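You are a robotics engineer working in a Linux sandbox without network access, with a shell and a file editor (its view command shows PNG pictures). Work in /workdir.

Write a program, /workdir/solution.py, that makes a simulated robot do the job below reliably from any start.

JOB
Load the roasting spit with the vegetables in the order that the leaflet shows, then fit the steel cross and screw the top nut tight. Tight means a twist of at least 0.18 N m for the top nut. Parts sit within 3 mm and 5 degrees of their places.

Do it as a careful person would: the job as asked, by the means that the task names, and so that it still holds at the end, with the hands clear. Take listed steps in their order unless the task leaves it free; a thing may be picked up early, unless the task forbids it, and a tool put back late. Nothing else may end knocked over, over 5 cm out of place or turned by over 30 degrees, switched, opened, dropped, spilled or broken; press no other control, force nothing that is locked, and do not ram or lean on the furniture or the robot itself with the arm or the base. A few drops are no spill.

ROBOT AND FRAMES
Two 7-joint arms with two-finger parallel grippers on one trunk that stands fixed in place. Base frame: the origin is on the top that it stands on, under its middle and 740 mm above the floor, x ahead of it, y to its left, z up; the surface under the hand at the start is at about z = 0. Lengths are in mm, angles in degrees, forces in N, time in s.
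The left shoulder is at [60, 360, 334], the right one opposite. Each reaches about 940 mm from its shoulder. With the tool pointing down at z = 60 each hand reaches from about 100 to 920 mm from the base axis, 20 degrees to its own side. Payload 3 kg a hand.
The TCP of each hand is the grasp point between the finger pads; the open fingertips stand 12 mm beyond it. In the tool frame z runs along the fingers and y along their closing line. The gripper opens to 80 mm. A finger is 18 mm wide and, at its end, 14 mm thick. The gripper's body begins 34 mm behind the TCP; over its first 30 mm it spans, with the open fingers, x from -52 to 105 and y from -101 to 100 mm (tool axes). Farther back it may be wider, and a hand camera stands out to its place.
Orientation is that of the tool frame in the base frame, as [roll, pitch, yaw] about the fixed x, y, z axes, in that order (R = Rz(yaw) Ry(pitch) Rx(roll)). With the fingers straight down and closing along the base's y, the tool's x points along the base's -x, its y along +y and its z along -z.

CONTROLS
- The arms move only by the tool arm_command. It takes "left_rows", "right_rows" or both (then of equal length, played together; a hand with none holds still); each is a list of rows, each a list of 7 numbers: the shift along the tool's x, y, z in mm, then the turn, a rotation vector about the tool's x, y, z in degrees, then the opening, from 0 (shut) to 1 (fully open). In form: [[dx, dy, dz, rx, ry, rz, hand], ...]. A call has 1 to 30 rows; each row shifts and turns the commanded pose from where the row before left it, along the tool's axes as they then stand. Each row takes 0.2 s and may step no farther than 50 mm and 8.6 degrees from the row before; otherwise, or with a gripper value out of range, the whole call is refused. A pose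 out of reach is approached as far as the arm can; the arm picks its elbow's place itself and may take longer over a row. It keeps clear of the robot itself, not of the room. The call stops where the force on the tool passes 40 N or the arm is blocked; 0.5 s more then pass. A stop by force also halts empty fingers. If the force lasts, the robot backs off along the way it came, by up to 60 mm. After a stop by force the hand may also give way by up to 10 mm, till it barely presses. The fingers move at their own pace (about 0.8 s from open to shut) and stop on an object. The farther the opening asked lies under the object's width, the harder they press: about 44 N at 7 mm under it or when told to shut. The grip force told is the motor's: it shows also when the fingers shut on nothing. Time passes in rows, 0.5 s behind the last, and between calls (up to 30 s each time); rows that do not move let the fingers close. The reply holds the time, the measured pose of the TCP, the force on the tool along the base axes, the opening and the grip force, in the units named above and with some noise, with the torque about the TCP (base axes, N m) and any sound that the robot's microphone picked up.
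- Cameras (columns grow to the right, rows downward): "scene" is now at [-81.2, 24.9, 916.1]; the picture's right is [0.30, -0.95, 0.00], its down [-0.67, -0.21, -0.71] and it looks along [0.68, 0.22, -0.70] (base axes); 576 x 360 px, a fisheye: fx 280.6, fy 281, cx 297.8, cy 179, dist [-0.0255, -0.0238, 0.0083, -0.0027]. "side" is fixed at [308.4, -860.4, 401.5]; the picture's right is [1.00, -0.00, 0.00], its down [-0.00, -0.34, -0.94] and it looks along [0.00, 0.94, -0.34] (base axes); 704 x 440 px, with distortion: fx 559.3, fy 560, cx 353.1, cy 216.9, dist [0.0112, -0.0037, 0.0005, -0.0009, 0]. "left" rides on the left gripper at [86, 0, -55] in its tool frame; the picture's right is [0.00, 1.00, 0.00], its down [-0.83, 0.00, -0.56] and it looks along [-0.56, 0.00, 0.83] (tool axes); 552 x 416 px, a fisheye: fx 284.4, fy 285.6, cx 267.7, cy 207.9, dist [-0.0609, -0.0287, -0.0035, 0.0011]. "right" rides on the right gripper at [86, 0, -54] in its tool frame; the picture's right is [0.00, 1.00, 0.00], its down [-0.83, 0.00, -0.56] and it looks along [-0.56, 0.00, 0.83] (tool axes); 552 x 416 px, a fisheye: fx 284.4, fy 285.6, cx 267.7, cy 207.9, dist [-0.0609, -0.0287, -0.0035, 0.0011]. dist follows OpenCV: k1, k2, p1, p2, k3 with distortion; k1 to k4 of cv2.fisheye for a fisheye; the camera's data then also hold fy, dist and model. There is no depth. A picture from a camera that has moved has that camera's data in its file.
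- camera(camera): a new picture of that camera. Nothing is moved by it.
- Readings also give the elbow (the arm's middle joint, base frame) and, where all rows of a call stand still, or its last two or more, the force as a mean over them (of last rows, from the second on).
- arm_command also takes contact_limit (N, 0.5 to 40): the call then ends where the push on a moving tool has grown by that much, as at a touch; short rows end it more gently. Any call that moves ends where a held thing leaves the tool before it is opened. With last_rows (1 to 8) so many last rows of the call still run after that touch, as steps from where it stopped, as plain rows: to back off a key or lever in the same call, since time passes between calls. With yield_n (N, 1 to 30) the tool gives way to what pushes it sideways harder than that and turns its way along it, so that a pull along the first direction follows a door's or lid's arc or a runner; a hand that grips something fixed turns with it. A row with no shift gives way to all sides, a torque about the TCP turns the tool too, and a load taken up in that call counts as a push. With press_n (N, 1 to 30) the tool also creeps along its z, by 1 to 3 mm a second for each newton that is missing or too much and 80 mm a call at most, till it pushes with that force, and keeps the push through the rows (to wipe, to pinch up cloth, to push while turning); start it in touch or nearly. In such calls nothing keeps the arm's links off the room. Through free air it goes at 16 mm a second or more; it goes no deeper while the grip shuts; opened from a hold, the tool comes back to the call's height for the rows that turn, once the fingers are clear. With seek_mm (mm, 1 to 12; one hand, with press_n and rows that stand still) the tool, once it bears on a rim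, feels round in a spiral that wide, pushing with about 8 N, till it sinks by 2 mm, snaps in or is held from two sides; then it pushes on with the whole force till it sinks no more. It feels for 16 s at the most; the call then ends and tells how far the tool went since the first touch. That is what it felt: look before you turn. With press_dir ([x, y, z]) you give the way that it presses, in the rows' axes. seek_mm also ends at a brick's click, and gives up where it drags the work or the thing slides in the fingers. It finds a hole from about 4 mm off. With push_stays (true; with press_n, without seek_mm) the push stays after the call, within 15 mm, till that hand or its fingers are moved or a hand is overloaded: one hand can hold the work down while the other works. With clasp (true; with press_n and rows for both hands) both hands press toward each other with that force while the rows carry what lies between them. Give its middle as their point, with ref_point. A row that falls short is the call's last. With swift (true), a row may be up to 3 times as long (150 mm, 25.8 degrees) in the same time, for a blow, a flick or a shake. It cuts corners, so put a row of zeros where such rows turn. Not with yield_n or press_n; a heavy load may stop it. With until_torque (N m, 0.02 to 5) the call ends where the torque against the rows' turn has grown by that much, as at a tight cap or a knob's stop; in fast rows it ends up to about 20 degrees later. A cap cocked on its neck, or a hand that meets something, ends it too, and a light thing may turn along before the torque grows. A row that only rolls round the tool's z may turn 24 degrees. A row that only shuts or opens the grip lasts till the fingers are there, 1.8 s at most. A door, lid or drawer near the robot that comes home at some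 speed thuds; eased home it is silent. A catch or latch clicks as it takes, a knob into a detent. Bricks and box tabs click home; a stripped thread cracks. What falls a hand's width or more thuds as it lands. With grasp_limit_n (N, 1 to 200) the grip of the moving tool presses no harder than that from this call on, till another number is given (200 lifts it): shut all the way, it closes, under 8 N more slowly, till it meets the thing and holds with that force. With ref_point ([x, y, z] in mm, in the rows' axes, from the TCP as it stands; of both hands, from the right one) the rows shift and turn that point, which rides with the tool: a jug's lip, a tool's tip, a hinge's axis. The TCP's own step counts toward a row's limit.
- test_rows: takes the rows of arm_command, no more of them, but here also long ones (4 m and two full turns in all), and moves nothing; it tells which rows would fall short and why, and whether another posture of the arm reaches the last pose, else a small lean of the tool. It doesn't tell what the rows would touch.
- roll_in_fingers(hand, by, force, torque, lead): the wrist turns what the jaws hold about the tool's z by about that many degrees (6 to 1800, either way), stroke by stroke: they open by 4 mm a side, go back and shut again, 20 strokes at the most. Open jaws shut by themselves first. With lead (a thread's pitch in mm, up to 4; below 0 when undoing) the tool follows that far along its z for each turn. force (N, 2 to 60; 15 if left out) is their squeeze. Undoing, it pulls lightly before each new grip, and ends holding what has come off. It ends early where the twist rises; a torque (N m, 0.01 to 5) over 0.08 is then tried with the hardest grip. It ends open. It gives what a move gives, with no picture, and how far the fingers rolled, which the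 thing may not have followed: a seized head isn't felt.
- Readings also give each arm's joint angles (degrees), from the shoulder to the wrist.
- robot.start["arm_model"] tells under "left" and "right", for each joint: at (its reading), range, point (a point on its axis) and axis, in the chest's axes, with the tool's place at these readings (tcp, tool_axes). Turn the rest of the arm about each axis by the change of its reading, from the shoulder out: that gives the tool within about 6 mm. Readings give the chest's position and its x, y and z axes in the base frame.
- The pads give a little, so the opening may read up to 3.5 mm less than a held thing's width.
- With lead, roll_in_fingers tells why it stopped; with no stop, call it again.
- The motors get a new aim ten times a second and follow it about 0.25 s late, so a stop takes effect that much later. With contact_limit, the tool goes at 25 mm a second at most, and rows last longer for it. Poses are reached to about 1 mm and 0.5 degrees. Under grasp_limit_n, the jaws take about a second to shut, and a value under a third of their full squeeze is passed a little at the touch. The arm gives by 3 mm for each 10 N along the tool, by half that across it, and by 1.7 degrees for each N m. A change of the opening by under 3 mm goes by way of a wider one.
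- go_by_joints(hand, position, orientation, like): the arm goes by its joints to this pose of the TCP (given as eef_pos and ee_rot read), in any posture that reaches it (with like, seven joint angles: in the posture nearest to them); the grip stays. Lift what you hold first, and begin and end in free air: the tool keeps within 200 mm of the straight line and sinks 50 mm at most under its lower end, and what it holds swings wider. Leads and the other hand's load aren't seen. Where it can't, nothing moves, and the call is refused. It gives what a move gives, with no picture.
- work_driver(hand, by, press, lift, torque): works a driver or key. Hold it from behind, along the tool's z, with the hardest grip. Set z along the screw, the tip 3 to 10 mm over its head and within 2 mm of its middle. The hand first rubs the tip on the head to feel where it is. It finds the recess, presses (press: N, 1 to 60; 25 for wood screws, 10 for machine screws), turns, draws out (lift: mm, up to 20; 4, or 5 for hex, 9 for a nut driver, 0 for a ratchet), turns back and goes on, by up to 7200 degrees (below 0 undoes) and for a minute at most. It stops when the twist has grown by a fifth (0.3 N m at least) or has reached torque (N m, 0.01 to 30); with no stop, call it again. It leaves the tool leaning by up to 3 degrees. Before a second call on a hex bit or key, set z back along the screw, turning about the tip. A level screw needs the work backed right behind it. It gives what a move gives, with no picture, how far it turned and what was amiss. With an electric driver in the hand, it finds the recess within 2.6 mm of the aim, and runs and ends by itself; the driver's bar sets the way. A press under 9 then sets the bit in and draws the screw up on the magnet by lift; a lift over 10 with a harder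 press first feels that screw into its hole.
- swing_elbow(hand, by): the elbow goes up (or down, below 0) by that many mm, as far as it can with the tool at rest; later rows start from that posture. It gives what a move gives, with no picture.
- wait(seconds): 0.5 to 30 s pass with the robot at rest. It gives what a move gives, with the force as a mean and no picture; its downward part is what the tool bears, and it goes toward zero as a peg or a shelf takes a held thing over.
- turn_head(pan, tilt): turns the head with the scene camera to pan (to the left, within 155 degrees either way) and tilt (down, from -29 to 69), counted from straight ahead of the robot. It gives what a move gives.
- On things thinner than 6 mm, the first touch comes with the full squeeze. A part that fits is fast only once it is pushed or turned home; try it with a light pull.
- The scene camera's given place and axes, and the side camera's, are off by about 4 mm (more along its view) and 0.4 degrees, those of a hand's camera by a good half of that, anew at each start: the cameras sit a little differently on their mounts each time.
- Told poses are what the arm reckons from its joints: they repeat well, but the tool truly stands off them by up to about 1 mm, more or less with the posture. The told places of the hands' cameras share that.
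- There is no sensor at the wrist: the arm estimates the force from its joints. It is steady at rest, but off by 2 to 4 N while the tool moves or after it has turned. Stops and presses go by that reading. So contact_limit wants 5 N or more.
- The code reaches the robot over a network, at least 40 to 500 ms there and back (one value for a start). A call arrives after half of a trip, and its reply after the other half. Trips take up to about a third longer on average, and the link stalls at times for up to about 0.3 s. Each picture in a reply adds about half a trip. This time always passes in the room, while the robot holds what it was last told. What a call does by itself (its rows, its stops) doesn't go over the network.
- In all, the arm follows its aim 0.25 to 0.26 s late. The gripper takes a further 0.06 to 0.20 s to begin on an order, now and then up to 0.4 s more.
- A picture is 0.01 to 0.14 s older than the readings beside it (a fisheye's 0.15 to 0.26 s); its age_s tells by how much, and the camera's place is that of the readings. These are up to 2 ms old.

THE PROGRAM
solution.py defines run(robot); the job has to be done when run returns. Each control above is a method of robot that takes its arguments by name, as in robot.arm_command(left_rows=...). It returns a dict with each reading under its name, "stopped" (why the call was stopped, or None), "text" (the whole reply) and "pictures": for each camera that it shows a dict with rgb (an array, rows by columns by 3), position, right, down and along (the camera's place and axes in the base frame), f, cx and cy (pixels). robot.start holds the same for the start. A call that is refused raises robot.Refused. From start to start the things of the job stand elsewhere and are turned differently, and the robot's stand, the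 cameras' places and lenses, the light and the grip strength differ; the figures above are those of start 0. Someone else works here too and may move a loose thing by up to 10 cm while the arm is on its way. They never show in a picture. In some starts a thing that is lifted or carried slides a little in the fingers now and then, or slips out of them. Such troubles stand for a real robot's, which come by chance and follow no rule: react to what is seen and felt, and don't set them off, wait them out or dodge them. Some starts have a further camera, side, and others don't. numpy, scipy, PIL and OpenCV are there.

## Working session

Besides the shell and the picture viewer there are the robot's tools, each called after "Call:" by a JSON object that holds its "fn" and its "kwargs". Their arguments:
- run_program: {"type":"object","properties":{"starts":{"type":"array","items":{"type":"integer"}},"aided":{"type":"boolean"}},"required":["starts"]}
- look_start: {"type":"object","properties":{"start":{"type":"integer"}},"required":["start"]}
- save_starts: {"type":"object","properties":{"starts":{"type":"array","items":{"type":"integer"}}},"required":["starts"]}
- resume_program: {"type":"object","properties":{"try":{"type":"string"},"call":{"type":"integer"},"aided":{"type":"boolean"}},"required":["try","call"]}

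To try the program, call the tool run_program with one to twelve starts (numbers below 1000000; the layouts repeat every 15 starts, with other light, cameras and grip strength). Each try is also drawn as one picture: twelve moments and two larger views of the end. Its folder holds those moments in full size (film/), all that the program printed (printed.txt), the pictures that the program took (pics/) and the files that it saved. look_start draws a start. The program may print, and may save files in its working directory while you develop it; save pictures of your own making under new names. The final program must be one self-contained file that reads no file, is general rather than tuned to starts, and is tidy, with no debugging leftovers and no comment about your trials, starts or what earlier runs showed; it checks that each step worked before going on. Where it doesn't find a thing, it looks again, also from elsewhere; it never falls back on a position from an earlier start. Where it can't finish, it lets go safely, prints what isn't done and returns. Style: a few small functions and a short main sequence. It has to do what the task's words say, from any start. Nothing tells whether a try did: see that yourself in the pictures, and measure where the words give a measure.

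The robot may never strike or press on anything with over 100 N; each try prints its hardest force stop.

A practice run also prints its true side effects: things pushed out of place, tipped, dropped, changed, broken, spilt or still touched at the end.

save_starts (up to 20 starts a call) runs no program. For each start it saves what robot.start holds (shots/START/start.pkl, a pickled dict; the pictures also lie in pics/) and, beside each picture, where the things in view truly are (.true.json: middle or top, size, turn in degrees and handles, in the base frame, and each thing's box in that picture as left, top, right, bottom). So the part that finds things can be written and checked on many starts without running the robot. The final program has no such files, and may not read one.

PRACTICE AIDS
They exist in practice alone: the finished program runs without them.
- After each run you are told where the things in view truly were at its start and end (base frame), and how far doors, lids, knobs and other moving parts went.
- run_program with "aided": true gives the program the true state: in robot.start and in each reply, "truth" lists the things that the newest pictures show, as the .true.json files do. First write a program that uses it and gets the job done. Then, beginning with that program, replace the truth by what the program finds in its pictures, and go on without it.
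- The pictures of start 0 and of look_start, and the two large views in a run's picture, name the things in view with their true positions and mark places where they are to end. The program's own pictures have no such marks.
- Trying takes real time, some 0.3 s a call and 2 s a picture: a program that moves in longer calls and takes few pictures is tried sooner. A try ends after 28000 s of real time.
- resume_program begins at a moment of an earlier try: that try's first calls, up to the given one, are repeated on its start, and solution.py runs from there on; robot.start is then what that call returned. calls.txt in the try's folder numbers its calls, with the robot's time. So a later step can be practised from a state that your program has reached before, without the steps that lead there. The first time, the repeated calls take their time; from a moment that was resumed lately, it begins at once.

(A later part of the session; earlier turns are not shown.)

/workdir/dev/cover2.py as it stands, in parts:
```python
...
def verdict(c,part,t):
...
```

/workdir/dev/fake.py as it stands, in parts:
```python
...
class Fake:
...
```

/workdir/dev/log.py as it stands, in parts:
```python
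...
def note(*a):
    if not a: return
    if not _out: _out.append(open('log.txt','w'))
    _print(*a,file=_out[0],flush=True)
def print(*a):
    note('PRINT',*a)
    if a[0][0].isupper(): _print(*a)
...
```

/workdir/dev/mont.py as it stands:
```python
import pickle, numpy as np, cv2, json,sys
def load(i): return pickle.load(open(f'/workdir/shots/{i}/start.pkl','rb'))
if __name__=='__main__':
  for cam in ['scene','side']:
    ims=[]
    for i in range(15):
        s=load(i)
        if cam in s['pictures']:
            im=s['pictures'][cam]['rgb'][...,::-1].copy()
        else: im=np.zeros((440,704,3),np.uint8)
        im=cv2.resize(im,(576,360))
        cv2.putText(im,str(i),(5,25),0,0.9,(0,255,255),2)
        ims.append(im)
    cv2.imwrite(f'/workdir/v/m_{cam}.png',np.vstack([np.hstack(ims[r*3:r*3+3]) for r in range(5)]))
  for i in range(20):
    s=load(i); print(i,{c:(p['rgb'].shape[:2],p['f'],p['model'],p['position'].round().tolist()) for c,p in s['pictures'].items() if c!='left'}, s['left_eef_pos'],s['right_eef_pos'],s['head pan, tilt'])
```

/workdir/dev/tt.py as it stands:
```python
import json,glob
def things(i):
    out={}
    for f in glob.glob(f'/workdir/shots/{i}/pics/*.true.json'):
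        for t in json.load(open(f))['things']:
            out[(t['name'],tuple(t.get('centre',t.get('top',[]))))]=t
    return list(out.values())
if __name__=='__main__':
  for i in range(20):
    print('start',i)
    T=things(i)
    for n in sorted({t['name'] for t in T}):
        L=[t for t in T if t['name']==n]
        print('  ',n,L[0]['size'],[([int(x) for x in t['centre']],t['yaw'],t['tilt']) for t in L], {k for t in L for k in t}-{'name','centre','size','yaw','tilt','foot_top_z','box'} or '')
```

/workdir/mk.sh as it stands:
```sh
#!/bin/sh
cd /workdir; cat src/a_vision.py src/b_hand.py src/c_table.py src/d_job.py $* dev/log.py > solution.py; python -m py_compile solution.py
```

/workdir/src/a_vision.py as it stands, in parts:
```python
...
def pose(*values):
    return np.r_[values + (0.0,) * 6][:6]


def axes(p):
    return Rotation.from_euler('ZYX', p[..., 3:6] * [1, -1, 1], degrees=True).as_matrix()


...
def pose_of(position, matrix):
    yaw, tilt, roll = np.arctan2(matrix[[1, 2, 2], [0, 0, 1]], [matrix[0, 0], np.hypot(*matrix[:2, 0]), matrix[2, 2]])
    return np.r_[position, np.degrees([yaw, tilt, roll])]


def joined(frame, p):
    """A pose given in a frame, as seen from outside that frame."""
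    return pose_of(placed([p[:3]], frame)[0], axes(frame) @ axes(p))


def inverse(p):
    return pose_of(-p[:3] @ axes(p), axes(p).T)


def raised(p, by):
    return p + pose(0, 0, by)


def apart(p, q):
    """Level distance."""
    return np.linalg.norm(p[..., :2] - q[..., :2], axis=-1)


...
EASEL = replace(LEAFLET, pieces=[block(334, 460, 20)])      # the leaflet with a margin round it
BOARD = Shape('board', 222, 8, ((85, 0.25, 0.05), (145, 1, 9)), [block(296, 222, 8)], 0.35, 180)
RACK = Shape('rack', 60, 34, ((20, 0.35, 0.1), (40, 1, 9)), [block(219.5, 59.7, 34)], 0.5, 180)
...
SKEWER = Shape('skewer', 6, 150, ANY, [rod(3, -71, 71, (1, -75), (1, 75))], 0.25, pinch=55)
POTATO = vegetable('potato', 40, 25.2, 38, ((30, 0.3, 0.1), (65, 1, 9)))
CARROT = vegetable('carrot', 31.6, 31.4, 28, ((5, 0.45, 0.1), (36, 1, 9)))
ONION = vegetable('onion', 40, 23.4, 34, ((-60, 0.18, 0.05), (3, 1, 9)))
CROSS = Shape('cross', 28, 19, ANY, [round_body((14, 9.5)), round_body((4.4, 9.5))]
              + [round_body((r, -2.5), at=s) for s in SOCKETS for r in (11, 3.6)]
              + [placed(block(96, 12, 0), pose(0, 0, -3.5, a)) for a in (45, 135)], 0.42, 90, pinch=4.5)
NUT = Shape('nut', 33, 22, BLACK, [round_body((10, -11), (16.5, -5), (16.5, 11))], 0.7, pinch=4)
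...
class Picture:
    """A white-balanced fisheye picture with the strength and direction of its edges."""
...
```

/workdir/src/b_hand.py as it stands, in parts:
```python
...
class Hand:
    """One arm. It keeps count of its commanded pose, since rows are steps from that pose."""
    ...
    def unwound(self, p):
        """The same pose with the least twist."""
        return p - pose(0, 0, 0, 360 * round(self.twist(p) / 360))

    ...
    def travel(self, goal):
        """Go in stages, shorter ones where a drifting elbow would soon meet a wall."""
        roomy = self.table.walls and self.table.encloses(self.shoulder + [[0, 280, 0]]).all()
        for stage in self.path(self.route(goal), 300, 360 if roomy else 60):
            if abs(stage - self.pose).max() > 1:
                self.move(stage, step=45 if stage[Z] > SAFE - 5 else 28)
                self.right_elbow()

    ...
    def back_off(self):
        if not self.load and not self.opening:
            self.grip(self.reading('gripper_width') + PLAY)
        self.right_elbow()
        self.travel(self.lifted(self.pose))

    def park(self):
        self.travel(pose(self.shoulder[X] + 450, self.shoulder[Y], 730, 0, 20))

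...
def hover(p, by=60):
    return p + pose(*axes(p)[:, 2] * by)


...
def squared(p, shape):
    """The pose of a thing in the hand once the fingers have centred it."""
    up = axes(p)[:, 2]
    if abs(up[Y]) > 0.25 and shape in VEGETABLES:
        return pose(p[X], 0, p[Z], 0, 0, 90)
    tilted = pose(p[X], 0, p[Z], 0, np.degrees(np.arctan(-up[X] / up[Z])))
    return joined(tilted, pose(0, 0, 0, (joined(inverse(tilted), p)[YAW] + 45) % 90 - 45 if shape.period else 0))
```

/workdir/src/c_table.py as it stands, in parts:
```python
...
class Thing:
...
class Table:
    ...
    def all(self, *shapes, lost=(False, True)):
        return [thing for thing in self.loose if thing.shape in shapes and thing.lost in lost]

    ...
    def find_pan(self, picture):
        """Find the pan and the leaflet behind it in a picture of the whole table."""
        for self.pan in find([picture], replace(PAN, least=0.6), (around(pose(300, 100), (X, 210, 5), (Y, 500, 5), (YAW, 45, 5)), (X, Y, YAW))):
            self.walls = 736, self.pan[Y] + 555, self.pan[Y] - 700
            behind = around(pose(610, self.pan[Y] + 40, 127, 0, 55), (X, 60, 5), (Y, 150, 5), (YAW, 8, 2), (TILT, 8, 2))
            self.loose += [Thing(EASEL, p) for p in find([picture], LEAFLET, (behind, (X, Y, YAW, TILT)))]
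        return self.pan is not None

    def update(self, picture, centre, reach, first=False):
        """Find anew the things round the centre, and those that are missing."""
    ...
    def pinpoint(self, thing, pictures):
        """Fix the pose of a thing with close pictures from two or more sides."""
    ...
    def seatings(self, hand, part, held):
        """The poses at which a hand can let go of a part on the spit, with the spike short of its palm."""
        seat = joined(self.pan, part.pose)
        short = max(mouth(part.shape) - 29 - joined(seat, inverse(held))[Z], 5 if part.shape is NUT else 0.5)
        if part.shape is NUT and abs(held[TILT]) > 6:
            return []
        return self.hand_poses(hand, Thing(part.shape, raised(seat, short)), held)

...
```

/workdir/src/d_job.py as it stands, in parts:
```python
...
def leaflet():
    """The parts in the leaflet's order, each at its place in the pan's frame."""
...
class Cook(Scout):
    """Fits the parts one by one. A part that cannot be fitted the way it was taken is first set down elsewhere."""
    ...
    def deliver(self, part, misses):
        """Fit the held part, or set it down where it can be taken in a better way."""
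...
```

```bash
cd /workdir; ls dev; cat dev/st2.py; cat dev/cover2.py | head -60; cat runs/033_start85/pics/599_left.json; for s in 85 89 95; do echo; echo $s; python - <<E
import json,glob,numpy as np
for f in sorted(glob.glob('runs/033_start$s/pics/*.json'))[-({85:14,89:45,95:50}[$s]):]:
    d=json.load(open(f)); p=np.array(d['position']); a=np.array(d['along'])
    print(f.split('/')[-1][:-5],p.round(),(p-a*p[2]/a[2])[:2].round(),end=' | ')
E
done
```

```text
a_vision_old.py
ba1.py
ba2.py
c0.npy
c2.sh
calset.py
cam.py
cases.pkl
closeup.py
cov.sh
cover.py
cover2.py
drags.py
drops.py
e1.py
e10.py
e11.py
e2.py
e3.py
e4.py
e40.py
e41.py
e5.py
e6.py
e7.py
e8.py
e9.py
ed.py
elb.py
elb2.py
ends.py
fake.py
gbj.py
hd.py
held.py
inject.py
kin.py
leaf2.py
lg.py
lg.sh
lib0.py
lib1.py
log.py
mont.py
nutset.py
o1.py
o2.py
o3.py
ov.sh
picks.py
pics.py
pics2.py
plan_cross.py
plan_rods.py
plan_tight.py
plan_top.py
probe_nut.py
pv.py
replay.py
resume_nut.py
rod.py
rodins.py
rodset.pkl
rodset.py
seats.py
seatsk.py
seg.py
show.py
shown.py
skset.py
slides.py
sm.py
st2.py
state.py
states_027_start73.pkl
states_027_start78.pkl
states_027_start82.pkl
t1.py
t10.py
t11.py
t12.py
t13.py
t14.py
t15.py
t16.py
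t17.py
t18.py
t19.py
t2.py
t20.py
t21.py
t22.py
t23.py
t24.py
t25.py
t26.py
t27.py
t28.py
t3.py
t30.py
t31.py
t32.py
t33.py
t34.py
t35.py
t36.py
t37.py
t38.py
t4.py
t5.py
t6.py
t7.py
t8.py
t9.py
test_drag.py
track.py
tt.py
vis.py
walls.py
walls2.py
why.sh
from state import *
from cover2 import verdict
for run in sys.argv[1:]:
    c,T,part,t=restore(run); sys.stdout.write(verdict(c,part,t)+'\n')
from cover import *
def height(T,P):
    h=T.level(P); r=apart(P,T.pan); h[(r>93)&(r<101)]=27
    for s in SOCKETS: h[apart(P,joined(T.pan,pose(*s)))<13]=200 if any(apart(p.pose,pose(*s))<1 for p in T.fitted) else 90
    h[r<12]=200
    for t in T.loose:
        if t.shape in (BOARD,RACK,EASEL) or t.lost: continue
        pts=t.points(); d,i=KDTree(pts[:,:2]).query(P[:,:2]); h[d<7]=200 if t.shape is not CROSS else 8
    return h
def rest(T,shape,xy,yaw):
    s=np.linspace(-shape.height/2,shape.height/2,76); u=polar(1,yaw-90); P=np.c_[xy+s[:,None]*u,0*s]
    h=np.max([height(T,P+np.r_[polar(k*(shape.width/2-2),yaw),0]) for k in(-1,0,1)],axis=0)
    if h.max()>80: return None
    a=np.radians(np.arange(-21,21.1,.5)); z=(h[None]-np.tan(a)[:,None]*s).max(1)+1e-3*abs(a); k=z.argmin()
    if k in(0,len(a)-1): return None
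    return pose(*xy,z[k]+shape.width/2,yaw,0,90-np.degrees(a[k]))
def cases(n,seed=0):
    rng=np.random.default_rng(seed); out=[]
    while len(out)<n:
        i=int(rng.choice([0,1,2,3,4,5,6,7,8,9,11,13,14])); k=int(rng.integers(5)); c,T,part=setup(i,k); t=T.all(part.shape)[0]; a=t.pose[:2].copy(); t.lost=True
        b=joined(T.pan,part.pose)[:2]
        for _ in range(50):
            foot=a+(b-a)*rng.uniform(0,1)+rng.normal(0,30,2); yaw=rng.normal(20,35)+180*rng.integers(2)
            p=rest(T,part.shape,foot+polar(rng.uniform(20,110),yaw+90),yaw)
            if p is not None: out.append((i,k,p)); break
    return out
def verdict(c,part,t):
    a,b=c.ways(part)
    if any(c.grasps(a+b,[t])): return 'plain'
    r='awk' if any(c.grasps(itertools.product(c.hands,awkward_holds(part.shape)),[t])) else ''
    P=np.concatenate(c.table.obstacles(but=t)); P=P[P[:,Z]>1]
    Hand.drag=lambda h,a,b:sys.stdout.write('  drag %s %s %s room %.1f\n'%(h.side,a.round(),(b-a)[:2].round(),min(h.room(p,P,0).min() for p in np.linspace(a,b,20))))
    try: c.drag_clear(t,a+b)
    except Setback: r+='drag'
    return r or 'none'
if __name__=='__main__':
    fn='/workdir/dev/cases.pkl'
    if not os.path.exists(fn): _pk=__import__('pickle'); _pk.dump(cases(160),open(fn,'wb'))
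    E=__import__('pickle').load(open(fn,'rb')); C=collections.Counter(); t0=time.time(); a=int(sys.argv[1]); only=eval(sys.argv[2]) if len(sys.argv)>2 else range(len(E))
    for j in list(only)[a::2]:
        i,k,p=E[j]; k=k and int(os.environ.get("K",k)); c,T,part=setup(i,k); t=T.all(part.shape)[0]; t.pose=p
        r=verdict(c,part,t); C[r]+=1
        if r=='none': sys.stdout.write('%d L%d k%d %s dpan %.0f drack %.0f\n'%(j,i,k,p.round(),apart(p,T.pan),apart(p,T.all(RACK)[0].pose)))
    sys.stdout.write('%s %.0f\n'%(C,time.time()-t0))
{"position": [280.6, 133.8, 86.3], "right": [-0.0033, 0.9662, -0.2576], "down": [0.4943, 0.2255, 0.8396], "along": [0.8692, -0.1246, -0.4784], "f": 284.4, "cx": 267.7, "cy": 207.9, "fy": 285.6, "dist": [-0.0609, -0.0287, -0.0035, 0.0011], "model": "fisheye", "age_s": 0.24}
85
498_right [ 155. -102.  280.] [321.  -9.] | 508_left [335. 358. 310.] [387. 377.] | 511_left [264. 429. 167.] [293. 429.] | 520_left [314. 294. 439.] [310. 299.] | 526_left [354. 312. 200.] [437. 420.] | 533_left [424. 497. 231.] [438. 462.] | 538_left [252. 322. 230.] [286. 308.] | 544_left [301. 298. 200.] [415. 373.] | 550_left [281. 465. 172.] [289. 457.] | 570_left [483. 221. 176.] [368.  54.] | 578_left [305. 189. 176.] [472.  72.] | 584_left [322. -16. 200.] [457. -28.] | 591_left [539.  22. 199.] [416. -36.] | 599_left [281. 134.  86.] [437. 111.] | 
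89
298_left [428. 362. 280.] [459. 176.] | 301_left [326. 316. 145.] [374. 230.] | 312_left [299.   2. 261.] [ 151. -100.] | 320_left [316.  13. 280.] [161. -95.] | 332_right [355. 257. 281.] [209. 383.] | 336_right [265. 190. 148.] [214. 277.] | 346_right [ 359. -132.  264.] [254.  14.] | 354_right [ 371. -150.  280.] [260.   5.] | 359_right [203.  76. 280.] [220. 266.] | 362_right [315.  94. 142.] [291. 187.] | 371_right [253. -32. 259.] [397.  71.] | 378_right [236. -44. 280.] [392.  66.] | 383_right [407. 178. 280.] [343. 358.] | 386_right [293. 167. 142.] [294. 264.] | 395_right [292. -38. 260.] [189. 105.] | 402_right [304. -56. 280.] [194. 100.] | 408_right [280. 197. 280.] [201. 371.] | 411_right [369. 266. 142.] [302. 335.] | 420_right [159. -98. 259.] [303.   4.] | 428_right [ 141. -111.  280.] [297.  -0.] | 433_right [371. 334. 296.] [253. 311.] | 437_right [361. 432. 156.] [305. 401.] | 450_right [246. -33. 275.] [346. -80.] | 457_right [212. -18. 280.] [384. -96.] | 463_right [342. 345. 281.] [150. 331.] | 468_right [295. 276. 147.] [224. 348.] | 479_right [253. -31. 264.] [401.  72.] | 483_right [255. -30. 271.] [401.  73.] | 491_right [235. -44. 280.] [391.  67.] | 503_left [395. 499. 280.] [377. 309.] | 506_left [325. 453. 145.] [394. 382.] | 517_left [194. 103. 262.] [296. -43.] | 525_left [182. 122. 280.] [290. -34.] | 538_right [312. 198. 248.] [ 91. 464.] | 541_right [342. 353. 111.] [209. 432.] | 557_left [347. 335. 440.] [342. 335.] | 562_left [185. 215. 286.] [176. 296.] | 568_left [326. 390. 287.] [245. 381.] | 572_left [284. 304. 439.] [278. 304.] | 579_left [184. 214. 286.] [176. 295.] | 585_left [326. 389. 285.] [245. 380.] | 589_left [188. 239. 440.] [182. 244.] | 593_left [196. 231. 231.] [234. 234.] | 598_left [328. 383. 286.] [246. 376.] |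 610_right [ 90.  57. 357.] [ 90. 549.] | 
95
021_left [457.  59. 280.] [ 374. -112.] | 029_left [267. -83. 280.] [455. -52.] | 041_left [471. -37. 279.] [284.  -0.] | 050_left [362. 279. 415.] [467. 278.] | 059_right [318. -56. 451.] [419.  63.] | 064_right [258.  57. 280.] [440.   6.] | 067_right [ 432. -104.  280.] [367.  73.] | 071_right [454.  -3. 280.] [267. -33.] | 075_right [ 360. -259.  417.] [ 465. -260.] | 080_right [ 308. -359.  282.] [ 474. -272.] | 085_right [ 381. -443.  278.] [ 505. -303.] | 097_right [311. -98. 382.] [421. 139.] | 108_right [ 302. -116.  280.] [383.  55.] | 113_right [ 292. -234.  277.] [437. -96.] | 116_right [ 400. -294.  256.] [ 468. -133.] | 126_right [ 419. -133.  416.] [ 524. -134.] | 131_right [ 318. -204.  282.] [ 495. -162.] | 134_right [ 364. -307.  255.] [ 507. -204.] | 145_right [360. -63. 251.] [433.  90.] | 153_right [350. -84. 280.] [431.  89.] | 156_right [458. -75. 280.] [349.  82.] | 161_right [ 314. -243.  280.] [ 498. -198.] | 164_right [ 366. -346.  256.] [ 508. -244.] | 175_right [342. -52. 252.] [286. 108.] | 183_right [351. -73. 279.] [288. 108.] | 186_right [422.   9. 280.] [232.  43.] | 192_right [ 338. -253.  282.] [ 521. -255.] | 195_right [ 362. -366.  258.] [ 518. -306.] | 206_right [ 265. -130.  251.] [338.  26.] | 215_right [ 255. -150.  280.] [337.  24.] | 218_right [ 363. -141.  280.] [253.  15.] | 223_right [ 496. -244.  231.] [ 458. -242.] | 230_right [ 377. -378.  176.] [ 581. -390.] | 236_right [ 497. -514.  176.] [ 508. -311.] | 241_right [ 663. -391.  200.] [ 602. -270.] | 246_right [ 443. -334.  417.] [ 516. -260.] | 250_right [ 576. -367.  200.] [ 643. -486.] | 256_right [ 619. -474.  200.] [ 585. -342.] | 260_right [ 593. -221.  367.] [ 667. -294.] | 264_right [ 677. -513.  200.] [ 590. -409.] |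 275_right [584. -70. 358.] [ 933. -422.] | 283_right [ 695. -244.  310.] [ 644. -241.] | 292_right [ 583. -380.  176.] [ 788. -387.] | 297_right [ 591. -489.  201.] [ 562. -357.] | 301_right [ 574. -236.  367.] [ 644. -311.] | 309_right [ 596. -308.  391.] [ 862. -322.] | 314_right [ 575. -381.  201.] [ 639. -502.] | 320_right [ 616. -490.  202.] [ 586. -357.] | 324_right [ 597. -235.  367.] [ 667. -310.] | 328_right [ 672. -530.  200.] [ 588. -423.] | 
```

```bash
cd /workdir; cat dev/fake.py; ls runs/033_start85/film
```

```text
import sys,os,time; sys.path.insert(0,'/workdir/dev'); os.makedirs('/tmp/fk/%d'%os.getpid(),exist_ok=True); os.chdir('/tmp/fk/%d'%os.getpid())
from mont import load as load_start
from tt import things
exec(compile(open('/workdir/solution.py').read(),'/workdir/solution.py','exec'))
EX={0:((424,-297,80),(250,-200,10),(233,-335)),1:((398,-317,83),(204,-228,33),(239,-348)),11:((425,-259,93),(202,-217,12),(292,-404)),13:((424,-297,76),(212,-208,-24),(320,-338)),14:((402,-306,93),(261,-260,9),(160,-260)),2:((419,-268,80),(167,-229,2),(264,-321)),3:((398,-254,99),(194,-211,-25),(221,-337)),4:((425,-176,89),(183,-227,25),(241,-338)),5:((434,-299,93),(293,-205,-1),(364,-325)),6:((411,-273,76),(141,-92,4),(205,-296)),7:((430,20,93),(249,47,-8),(252,-73)),8:((411,28,74),(225,71,-21),(196,-72)),9:((401,-86,86),(210,-35,26),(172,-145))}
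COL=dict(pads=(30,30,30),pan=(30,40,70),board=(70,150,70),rack=(170,110,50),sleeve=(30,28,26),skewer=(130,130,130),potato=(190,150,60),carrot=(230,120,20),onion=(110,20,60),cross=(150,150,150),nut=(30,30,30))
class Fake:
    class Refused(Exception): pass
    def __init__(s,i):
        s.start=load_start(i); T=things(i); s.st={k:v for k,v in s.start.items() if k.startswith(('left','right'))}; s.clock=0
        g=lambda n:[np.array(t['centre']) for t in T if n in t['name']]
        pan=[t for t in T if 'pan' in t['name']][0]; s.pan=pose(*pan['centre'][:2],0,pan['yaw']+90)
        on=np.array(sorted(g('onion'),key=lambda p:p[1])); d=(on[-1]-on[0]); yaw=np.degrees(np.arctan2(d[1],d[0])); back=np.r_[polar(74,yaw+90),0]
        s.T=[Thing(BOARD,pose(*(on.mean(0)+back)[:2],4,yaw))]
        for k,sh in enumerate((ONION,CARROT,POTATO)):
            for o in on:
                p=o+k*back; c=[x for x in g(sh.name) if apart(x,p)<30]; s.T.append(Thing(sh,pose(*(c[0] if c else p)[:2],8+sh.height/2)))
        r,c,n=EX.get(i,EX[0]); r=pose(r[0],r[1],17,r[2]+180)
        s.T+=[Thing(RACK,r),Thing(CROSS,pose(*c[:2],9.5,c[2])),Thing(NUT,pose(*n,10)),Thing(SLEEVE,joined(r,pose(82,0,84.5)))]+[Thing(SKEWER,joined(r,pose(x,0,64,0,1,1))) for x in(-85,-45,-5,35)]
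        s.held={}; s.lifts=0; s.hook=lambda s,h:None
    def tool(s,h): return Rotation.from_euler('xyz',s.st[h+'_ee_rot'],degrees=True).as_matrix()
    def hp(s,h): return pose_of(s.st[h+'_eef_pos'],s.tool(h)@Hand.DOWN)
    def rep(s,text='',stopped=None): return dict(s.st,text=text,stopped=stopped,clock=s.clock)
    def turn_head(s,**k): return s.rep()
    wait=go_by_joints=turn_head
    def test_rows(s,**k):
        assert all(len(v)<=30 for v in k.values()); return dict(text='')
    def roll_in_fingers(s,hand,**k):
        t,_=s.held.pop(hand); t.pose[Z]=176; s.st[hand+'_gripper_width']=41; return s.rep('stopped: the twist at the wrist rose to the torque asked for')
    def arm_command(s,**k):
        h='left' if 'left_rows' in k else 'right'; rows=np.array(k[h+'_rows']); assert len(rows)<=30
        for r in rows:
            assert np.linalg.norm(r[:3])<=50 and np.linalg.norm(r[3:6])<=8.6 and 0<=r[6]<=1
            R=s.tool(h); s.st[h+'_eef_pos']=(s.st[h+'_eef_pos']+R@r[:3]).round(2).tolist(); s.st[h+'_ee_rot']=(Rotation.from_matrix(R)*Rotation.from_rotvec(r[3:6],degrees=True)).as_euler('xyz',degrees=True).round(2).tolist(); s.clock+=.2
            p=s.hp(h)
            if 'press_n' in k and 0<r[6]<.02:
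                for t in s.T:
                    l=joined(inverse(t.pose),raised(p,-12-t.shape.width/2))
                    if t.shape in RODS and np.hypot(*l[:2])<10 and abs(l[Z])<75: t.pose[:3]+=R@r[:3]
            if r[6]==0 and h not in s.held and s.st[h+'_gripper_width']>0:
                for t in s.T:
                    l=joined(inverse(t.pose),p)
                    if t.shape not in(BOARD,RACK) and np.hypot(*l[:2])<12 and abs(l[Z])<t.shape.height/2+5: s.held[h]=(t,joined(inverse(p),t.pose)); s.lifts+=1
            if h in s.held and r[6]>0:
                t=s.held.pop(h)[0]
                if t.shape in RODS and abs(axes(t.pose)[2,2])<.98:
                    a=axes(t.pose)[:,2]; a=a*(1 if a[2]>=0 else -1); d=heading(a); t.pose=pose(*(t.pose[:2]-a[:2]*t.shape.height/2+polar(t.shape.height/2,d)),t.shape.width/2,d+90,0,90); _print('   lies',t.pose)
                elif apart(t.pose,s.pan)<90: t.pose[Z]=t.shape.height/2+(12 if t.shape in RACK_SLOTS else max([38.2]+[o.pose[Z]+o.shape.height/2 for o in s.T if o is not t and o.shape is not SKEWER and apart(o.pose,t.pose)<5]))
                elif abs(axes(t.pose)[2,2])>.9: t.pose=pose(*t.pose[:4])
            s.st[h+'_gripper_width']=s.held[h][0].shape.width-1 if h in s.held else r[6]*80
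            if h in s.held:
                s.held[h][0].pose=joined(p,s.held[h][1])
                if s.hook(s,h): s.st[h+'_gripper_width']=0; return s.rep(stopped='the thing left the tool')
        s.clock+=.5; return s.rep()
    def camera(s,camera):
        d=dict(s.start['pictures'][camera])
        if camera=='scene': A=axes(pose(0,0,0,10,24))@np.array([[0,-1,0],[-1,0,0],[0,0,-1.]]); d['position']=np.array([-20,0,900.])
        else:
            A=s.tool(camera)@np.array([[0,1,0],[-.83,0,-.56],[-.56,0,.83]]).T; d['position']=placed([Hand.CAMERA],s.hp(camera))[0]
        d['right'],d['down'],d['along']=A.T; pic=Picture(d); im=np.full(d['rgb'].shape,215,np.uint8); polys=[]
        for t in s.T+[Thing(replace(PAN,pieces=PAN.pieces+[POST]),s.pan)]+([Thing(PADS,s.hp(camera))] if camera!='scene' and s.st[camera+'_gripper_width']>79 else []):
            for j,pc in enumerate(pic.facing(t.shape,t.pose)[0]):
                w=placed(pc,t.pose); px=pic.project(w); c=np.array(COL[t.shape.name])*(1 if j==0 else 1.3 if j%2 else .6)
                if ((w-pic.position)@pic.axes[:,2]).min()<5: continue
                if t.shape.name=='pan' and j: c=(170,170,170)
                polys.append(((t.pose[Z]+t.shape.height/2 if t.shape in VEGETABLES else w[:,2].max())+j*.01,cv2.convexHull(np.int32(np.c_[px.real,px.imag]*16*3+16)),c))
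        im=im.repeat(3,0).repeat(3,1)
        for _,p,c in sorted(polys,key=lambda x:x[0]): cv2.fillConvexPoly(im,p,[float(x) for x in c],8,4)
        d['rgb']=np.uint8(np.clip(cv2.resize(im,None,fx=1/3,fy=1/3,interpolation=cv2.INTER_AREA)+np.random.randn(*d['rgb'].shape)*3,0,255)); return dict(pictures={camera:d},text='',truth=[])
def slipper(when):
    rng=np.random.default_rng(int(os.environ.get('SEED',0)))
    def hook(s,h):
        t=s.held[h][0]
        if s.lifts in when and t.pose[Z]>(130 if t.shape in RODS else 60):
            s.held.pop(h); p=pose(*(t.pose[:2]+(np.array([-110,0]) if t.shape in RODS else polar(25,rng.uniform(0,360)))),t.shape.width/2+(0 if t.shape in RODS else 8),rng.uniform(-30,30) if t.shape in RODS else rng.uniform(0,360),0,52 if t.shape is ONION and rng.random()<.5 else 90)
            t.pose=p; _print('   drop',t.shape.name,p); return True
    return hook
if __name__=='__main__':
    for i in map(int,sys.argv[1:]):
        f=Fake(i); t=time.time(); _out.clear()
        if os.environ.get('SLIP'): f.hook=slipper(eval(os.environ['SLIP']+','))
        try: run(f)
        finally: os.rename('log.txt',f'../log{i}.txt')
        _print('layout',i,'clock %.0f'%f.clock,'lifts',f.lifts,'cpu %.0f'%(time.time()-t))
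00_0s.png
01_30s.png
02_72s.png
03_118s.png
04_176s.png
05_262s.png
06_324s.png
07_453s.png
08_631s.png
09_782s.png
10_914s.png
11_1028s.png
```

```bash
cd /workdir; cat > dev/m3.py <<'E'
import sys,cv2,numpy as np,glob
run=sys.argv[1]; ims=[]
for n in sys.argv[2:]:
    f=glob.glob(f'/workdir/runs/{run}/pics/{n}_*.png')[0]; im=cv2.imread(f); im=cv2.resize(im,(552,416)); im=np.uint8(np.clip(im*(200/np.percentile(im,95)),0,255)); cv2.putText(im,n,(5,20),0,.7,(0,255,255),2); ims.append(im)
while len(ims)%3: ims.append(ims[0]*0)
cv2.imwrite('/workdir/v/%s.png'%run,np.vstack([np.hstack(ims[i:i+3]) for i in range(0,len(ims),3)]))
E
python dev/m3.py 033_start95 223 230 241 246 256 283; python dev/m3.py 033_start89 557 562 568 589 593 610; python dev/m3.py 033_start85 570 578 599; cat dev/cover.py | head -40
```

```text
from fake import *
import collections
def setup(i,k):
    f=Fake(i); c=Cook(f); T=c.table; T.pan=f.pan; T.pan[YAW]=(T.pan[YAW]+45)%90-45; T.walls=730,T.pan[Y]+555,T.pan[Y]-700
    T.loose=f.T+[Thing(EASEL,pose(610,T.pan[Y]+40,127,0,55))]; parts=leaflet()
    for p in parts[:k]: T.loose.remove(T.all(p.shape)[0]); T.fitted.append(p)
    return c,T,parts[k]
def plan(c,T,part,t):
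    good,other=c.ways(part)
    if any(c.grasps(good,[t])): return 'direct'
    for hand,_,held,g in c.grasps(other,[t]):
        c.hand=hand; hand.held=held; hand.pose=g; p=t.pose; t.pose=raised(p,300)
        ok=any(True for _ in c.rests(part)); t.pose=p
        return 'relay' if ok else 'norest'
    return 'none'
if __name__=='__main__':
    i,k,n=map(int,sys.argv[1:4]); c,T,part=setup(i,k); t=T.all(part.shape)[0]; rng=np.random.default_rng(0); C=collections.Counter(); t0=time.time()
    im=np.full((700,1300,3),255,np.uint8); P=lambda q:(int(600+T.pan[Y]-q[1]),int(760-q[0]))
    for q in np.concatenate(T.obstacles(t)): cv2.circle(im,P(q),1,(120,120,120),-1)
    while sum(C.values())<n:
        t.pose=pose(rng.uniform(100,720),T.pan[Y]+(rng.uniform(-600,150) if part.shape in RODS else rng.uniform(-150,560)),0,rng.uniform(0,360),0,90); L=T.level(t.points()); t.pose[Z]=L.max()+part.shape.width/2
        O=np.concatenate(T.obstacles(t)); O=O[O[:,Z]>8.5]
        if np.ptp(L)>0 or KDTree(O[:,:2]).query(t.points()[:,:2])[0].min()<6: continue
        r=plan(c,T,part,t); C[r]+=1
        cv2.line(im,*[P(q) for q in placed([[0,0,s*part.shape.height/2] for s in(1,-1)],t.pose)],dict(direct=(0,160,0),relay=(255,0,0),norest=(255,0,255),none=(0,0,255))[r],3 if part.shape in RODS else 8)
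    print(C,time.time()-t0); cv2.imwrite(f'/tmp/cov{k}.png',cv2.resize(im,None,fx=.5,fy=.5,interpolation=cv2.INTER_AREA))
```

View /workdir/v/033_start95.png

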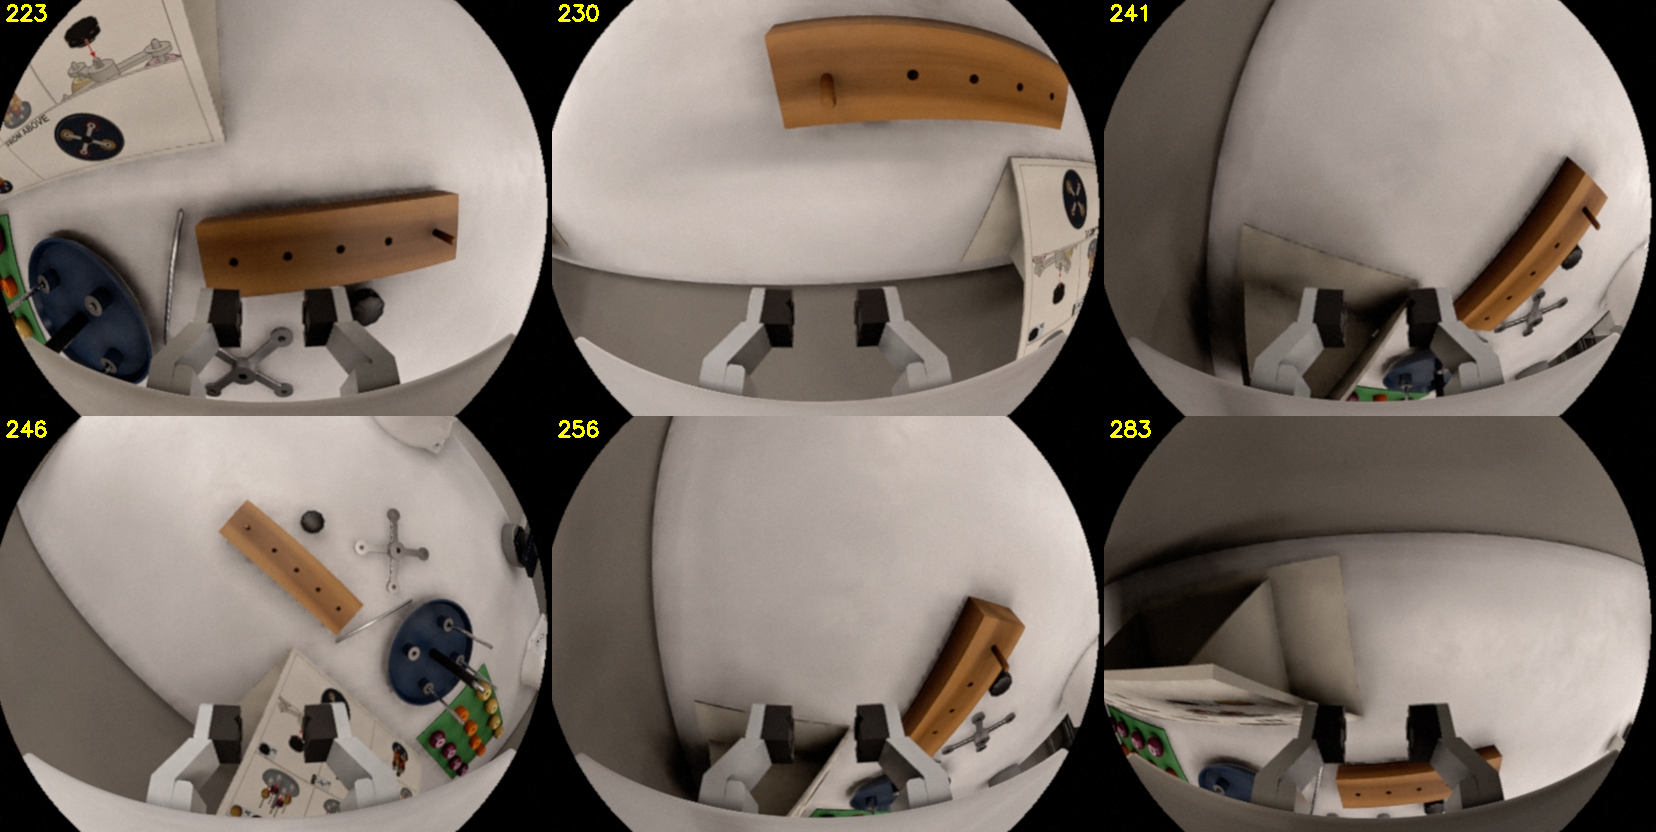

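View /workdir/v/033_start89.png

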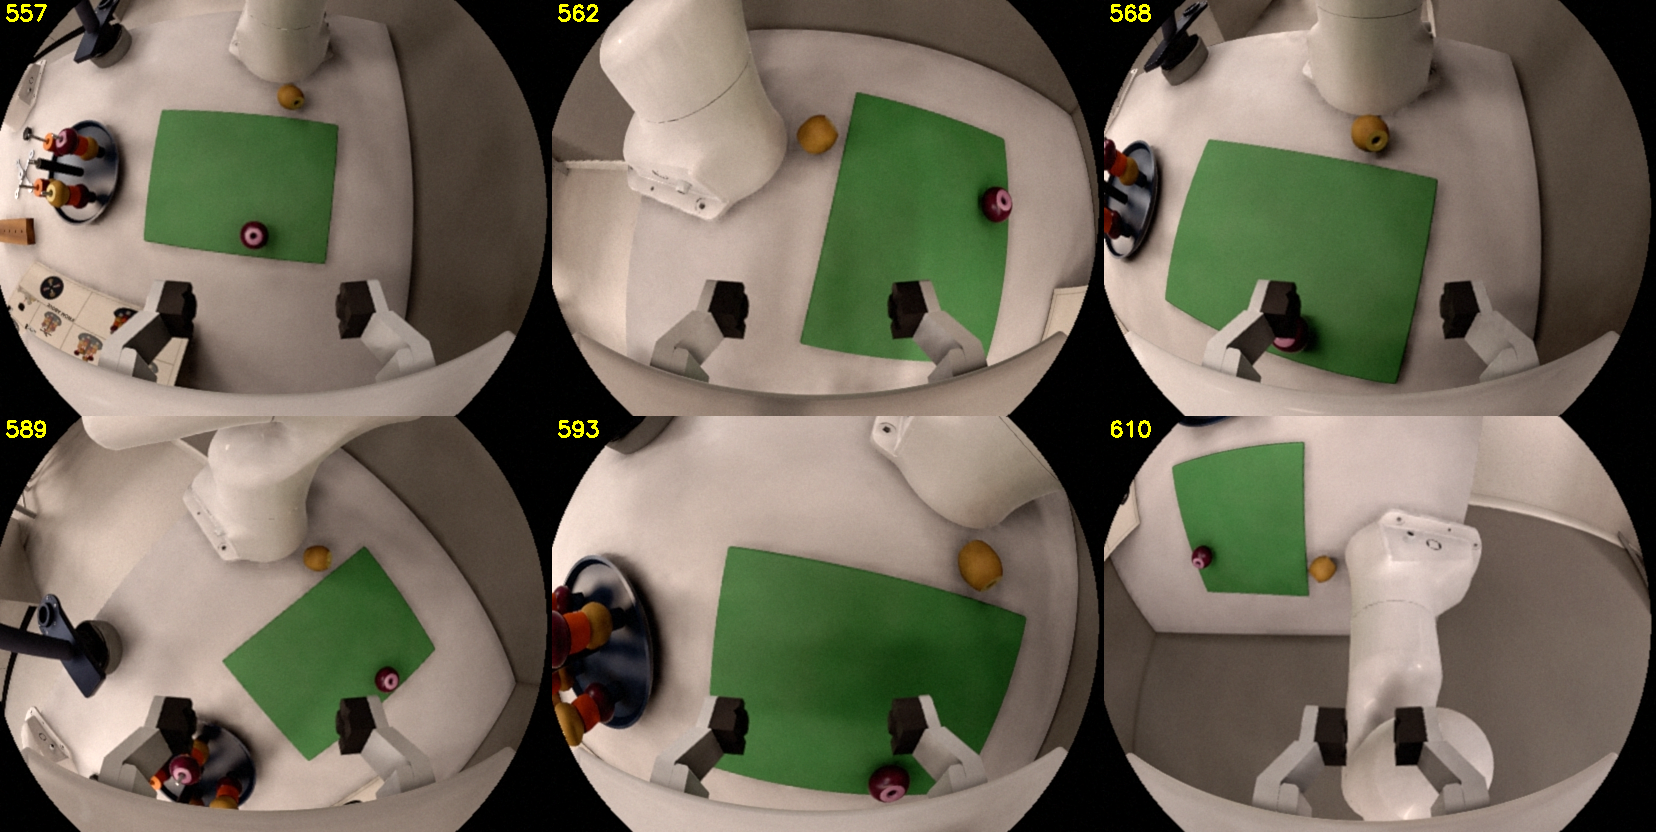

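View /workdir/v/033_start85.png

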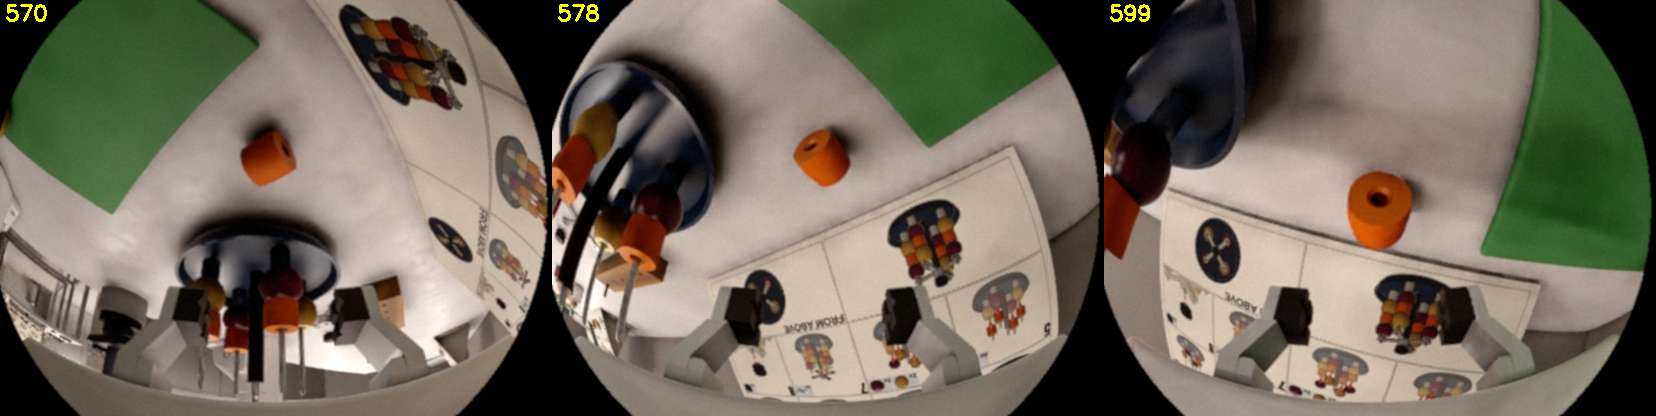

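```bash
cd /workdir; ./mk.sh; cat > dev/r33.py <<'E'
from cover import *
import json,glob
from PIL import Image
def pic(run,n):
    f=glob.glob(f'/workdir/runs/{run}/pics/{n:03d}_*.json')[0]; d=json.load(open(f)); d['rgb']=np.array(Image.open(f[:-4]+'png').convert('RGB')); return Picture(d)
def handpose(p):
    tool=p.axes@Rotation.from_matrix(np.array([[0,1,0],[-.83,0,-.56],[-.56,0,.83]]).T).as_matrix().T; A=tool@Hand.DOWN
    return pose_of(p.position-A@Hand.CAMERA,A)
def boot(run,pan):
    f=Fake(int(run.split('start')[1])%15); c=Cook(f); T=c.table
    fs=sorted(glob.glob(f'/workdir/runs/{run}/pics/*.json')); N=lambda s:[int(x.split('/')[-1][:3]) for x in fs if s in x.split('/')[-1] and not x.split('/')[-1].startswith('000')]
    T.find_pan(pic(run,N('scene')[0])); T.pan=pose(pan[0],pan[1],0,(pan[2]+45)%90-45)
    for s,spot in zip(('left','right'),c.SPOTS): T.update(pic(run,N(s)[4]),T.pan+pose(*spot),260,True)
    return c,T
def show(T):
    for t in T.loose:
        if not t.lost: sys.stdout.write('%s %s; '%(t.shape.name,t.pose.round()))
    sys.stdout.write('\n')
E
cat > dev/q1.py <<'E'
from r33 import *
import fake
c,T=boot('033_start95',(349,-20,-100)); P=leaflet()
for p in P[:1]: T.loose.remove(T.all(p.shape)[0]); T.fitted.append(p)
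fake.note=lambda *a:a and 'skewer' in a and sys.stdout.write(' '.join(map(str,a))+'\n')
t=min(T.all(SKEWER),key=lambda t:-t.pose[1]); t.lost=t.taken=True
T.update(pic('033_start95',126),t.pose,260); show(T)
for p in P[1:4]: T.loose.remove([x for x in T.all(p.shape) if x is not t][0]); T.fitted.append(p)
for n in 246,275,309:
    t.lost=True; T.update(pic('033_start95',n),t.pose,260); sys.stdout.write('=> %s\n'%t.pose)
t.lost=True; T.update(pic('033_start95',246),T.pan+pose(20,-240),260); sys.stdout.write('=> %s\n'%t.pose)
from cover2 import verdict
sys.stdout.write(verdict(c,P[4],t))
E
cat > dev/q2.py <<'E'
from r33 import *
R='033_start85'
c,T=boot(R,(299,-22,-105)); P=leaflet(); show(T)
for n in 550,570,578,584,591,599: sys.stdout.write('%s\n'%c.hands[0].unwound(handpose(pic(R,n))).round().tolist())
t=Thing(CARROT,pose(390,100,16,0,0,90)); T.loose=[x for x in T.loose if x.shape is not CARROT]+[t]; t.lost=t.taken=True
T.update(pic(R,578),t.pose,130); T.pinpoint(t,[pic(R,n) for n in (599,570,578,584,591)]); sys.stdout.write('%s %s\n'%(t.pose,t.lost))
E
cd dev; export OMP_NUM_THREADS=1; python q1.py & python q2.py > /tmp/q2.txt 2>&1; wait; echo; cat /tmp/q2.txt; python m3.py 033_start95 126 275 309
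```

```text
board [319. 316.   4. -80.   0.   0.]; rack [ 402. -277.   17.   83.    0.    0.]; sleeve [ 392. -361.  102.   83.    0.    1.]; skewer [ 406. -275.   81.   83.    2.    1.]; skewer [ 414. -195.   81.   83.    1.    2.]; skewer [ 400. -315.   81.   83.    2.    1.]; skewer [ 411. -234.   81.   83.    1.    0.]; potato [267. 195.  27.  -1.   0.   0.]; potato [223. 419.  27.   0.   0.   0.]; potato [248. 270.  27.   0.   0.   0.]; potato [242. 345.  27.  -0.   0.   0.]; carrot [322. 279.  22.  -0.   0.   0.]; carrot [296. 429.  22.  -1.   0.   0.]; carrot [315. 355.  22.  -0.   0.   0.]; carrot [341. 205.  22.  -0.   0.   0.]; onion [414. 214.  25.  -0.   0.   0.]; onion [395. 288.  25.  -1.   0.   0.]; onion [370. 438.  25.  -0.   0.   0.]; onion [389. 364.  25.  -0.   0.   0.]; cross [ 284. -256.   12.    7.    0.   -0.]; nut [ 239. -381.   11.   -0.    0.    0.]; leaflet [581.  60. 127.   2.  60.   0.]; 
[314.0, 433.0, 82.0, -44.0, -30.0, -0.0]
[428.0, 141.0, 145.0, -125.0, 15.0, 0.0]
[385.0, 133.0, 145.0, -35.0, 15.0, -0.0]
[408.0, -23.0, 145.0, -5.0, 0.0, -0.0]
[461.0, -14.0, 145.0, -155.0, 0.0, -0.0]
[382.0, 131.0, 75.0, 7.0, 25.0, -17.0]
[ 411.   115.7   18.3 -270.8    0.    89.3] FalseTraceback (most recent call last):
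  File "/workdir/dev/q1.py", line 7, in <module>
    T.update(pic('033_start95',126),t.pose,260); show(T)
    ~~~~~~~~^^^^^^^^^^^^^^^^^^^^^^^^^^^^^^^^^^^
  File "/workdir/solution.py", line 803, in update
    found = find([self.unexplained(picture) if shape in astray and shape in RODS else picture], shape, *guesses, most=len(missing))
  File "/workdir/solution.py", line 342, in find
    ranked = [(0.06 * rank - quality, *p) for rank, guess in enumerate(guesses) for p, quality in fits(pictures, shape, *guess, most)
                                                                                                  ~~~~^^^^^^^^^^^^^^^^^^^^^^^^^^^^^^^
  File "/workdir/solution.py", line 332, in fits
    note(*(['R',shape.name,len(pictures),best,round(scores.max(),2)] if fallen_rod(shape, best) else ['      fit', shape.name, len(pictures), p, round(quality, 2), pictures[0].filled(shape, p)] if quality > 0.3 else []))
    ~~~~^^^^^^^^^^^^^^^^^^^^^^^^^^^^^^^^^^^^^^^^^^^^^^^^^^^^^^^^^^^^^^^^^^^^^^^^^^^^^^^^^^^^^^^^^^^^^^^^^^^^^^^^^^^^^^^^^^^^^^^^^^^^^^^^^^^^^^^^^^^^^^^^^^^^^^^^^^^^^^^^^^^^^^^^^^^^^^^^^^^^^^^^^^^^^^^^^^^^^^^^^^^^^^^^^^^^
  File "/workdir/dev/q1.py", line 5, in <lambda>
    fake.note=lambda *a:a and 'skewer' in a and sys.stdout.write(' '.join(map(str,a))+'\n')
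                              ^^^^^^^^^^^^^
ValueError: The truth value of an array with more than one element is ambiguous. Use a.any() or a.all()
```

View /workdir/v/033_start95.png

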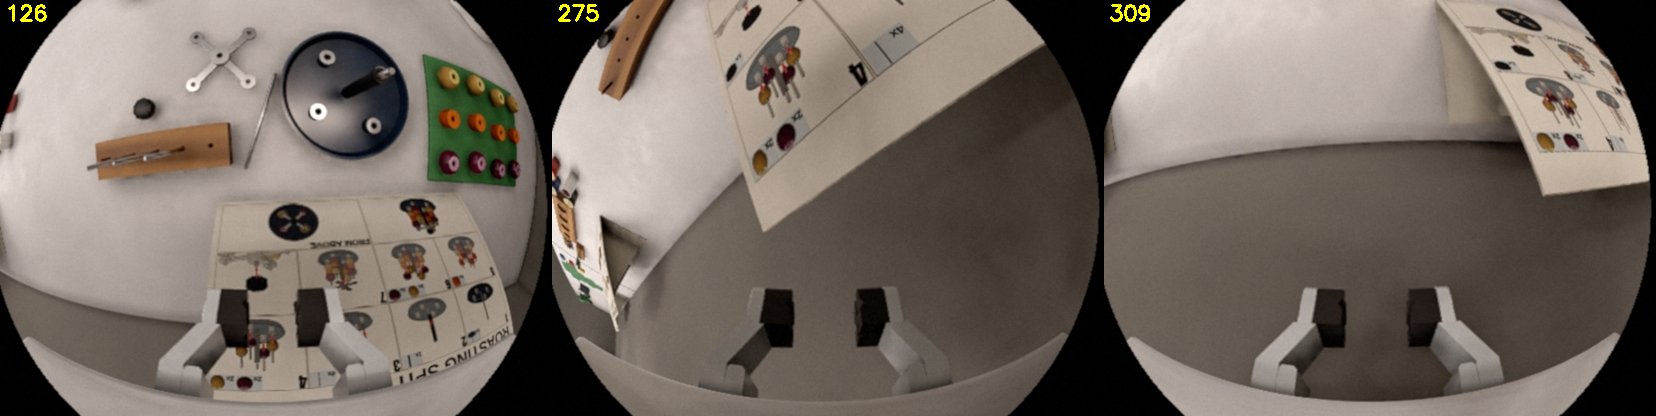

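```bash
cd /workdir; cat > dev/probe85.py <<'E'


def run(robot):
    cook = Cook(robot); T = cook.table; h = cook.hand
    for hand in cook.hands:
        hand.park()
    T.pan = pose(299, -22, 0, -15); T.walls = 736, 533, -722
    P = leaflet(); T.fitted = P[:12]; part = P[12]
    t = Thing(CARROT, pose(411, 115.7, 18.3, -270.8, 0, 89.3))
    T.loose = [Thing(BOARD, pose(319, 316, 4, -80)), Thing(RACK, pose(402, -277, 17, 83)), Thing(POTATO, pose(223, 419, 27)), Thing(POTATO, pose(242, 345, 27)),
               Thing(ONION, pose(370, 438, 25)), Thing(ONION, pose(389, 364, 25)), Thing(CROSS, pose(284, -256, 12, 7)), Thing(NUT, pose(239, -381, 11)), Thing(EASEL, pose(581, 60, 127, 2, 60)), t]
    h.travel(pose(314, 433, 240, -44, -30)); h.travel(pose(330, 150, 240, -100, -30))
    for p in [428, 141, 145, -125, 15, 0], [385, 133, 145, -35, 15, 0], [408, -23, 215, -5, 0, 0], [461, -14, 145, -155, 0, 0], [382, 131, 85, 7, 25, -17]:
        note('VIEW', p)
        h.travel(pose(*p))
    grasp = hover(pose(382, 131, 75, 7, 25, -17), -60)
    h.feels = lambda shape: True
    h.load, h.held, h.grasp = t, squared(joined(inverse(grasp), t.pose), CARROT), raised(grasp, 60)
    note('HELD', h.held, T.seatings(h, part, h.held))
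    orig = robot.r.go_by_joints
    def gbj(**k):
        try:
            return orig(**k)
        except robot.Refused as e:
            note('REFUSED', k, e); raise
    robot.r.go_by_joints = gbj
    cook.insert = lambda *a: note('INSERT', a[1])
    try:
        h.back_off(); cook.deliver(part, 0)
    except Setback as e:
        print('Setback', e)
E
./mk.sh dev/probe85.py; cat > dev/q1.py <<'E'
from r33 import *
import fake
R='033_start95'
c,T=boot(R,(349,-20,-100)); P=leaflet()
for p in P[:1]: T.loose.remove(T.all(p.shape)[0]); T.fitted.append(p)
fake.note=lambda *a:len(a)>1 and a[1] is SKEWER.name and sys.stdout.write(' '.join(map(str,a))+'\n')
def sk(n): sys.stdout.write('%d => %s\n'%(n,[(x.pose.round(),x.lost) for x in T.all(SKEWER)]))
t=min(T.all(SKEWER),key=lambda t:-t.pose[1]); t.lost=t.taken=True
T.update(pic(R,126),t.pose,260); sk(126)
for p,n,y in zip(P[1:4],(131,161,192),(-255,-295,-334)):
    at=pose(436,y); T.update(pic(R,n),at,130); sk(n)
    T.loose.remove(min(T.all(SKEWER),key=lambda x:apart(x.pose,at))); T.fitted.append(p)
t=T.all(SKEWER)[0]
for n,at in (246,(550,-360)),(275,(640,-330)),(309,(640,-330)):
    t.lost=True; T.update(pic(R,n),pose(*at),260); sk(n)
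t.lost=True; T.update(pic(R,246),T.pan+pose(20,-240),260); sk(0)
from cover2 import verdict
sys.stdout.write(verdict(c,P[4],t))
E
cd dev; OMP_NUM_THREADS=1 nohup python q1.py > /tmp/q1.txt 2>&1 &
```

```text
(no output)
```

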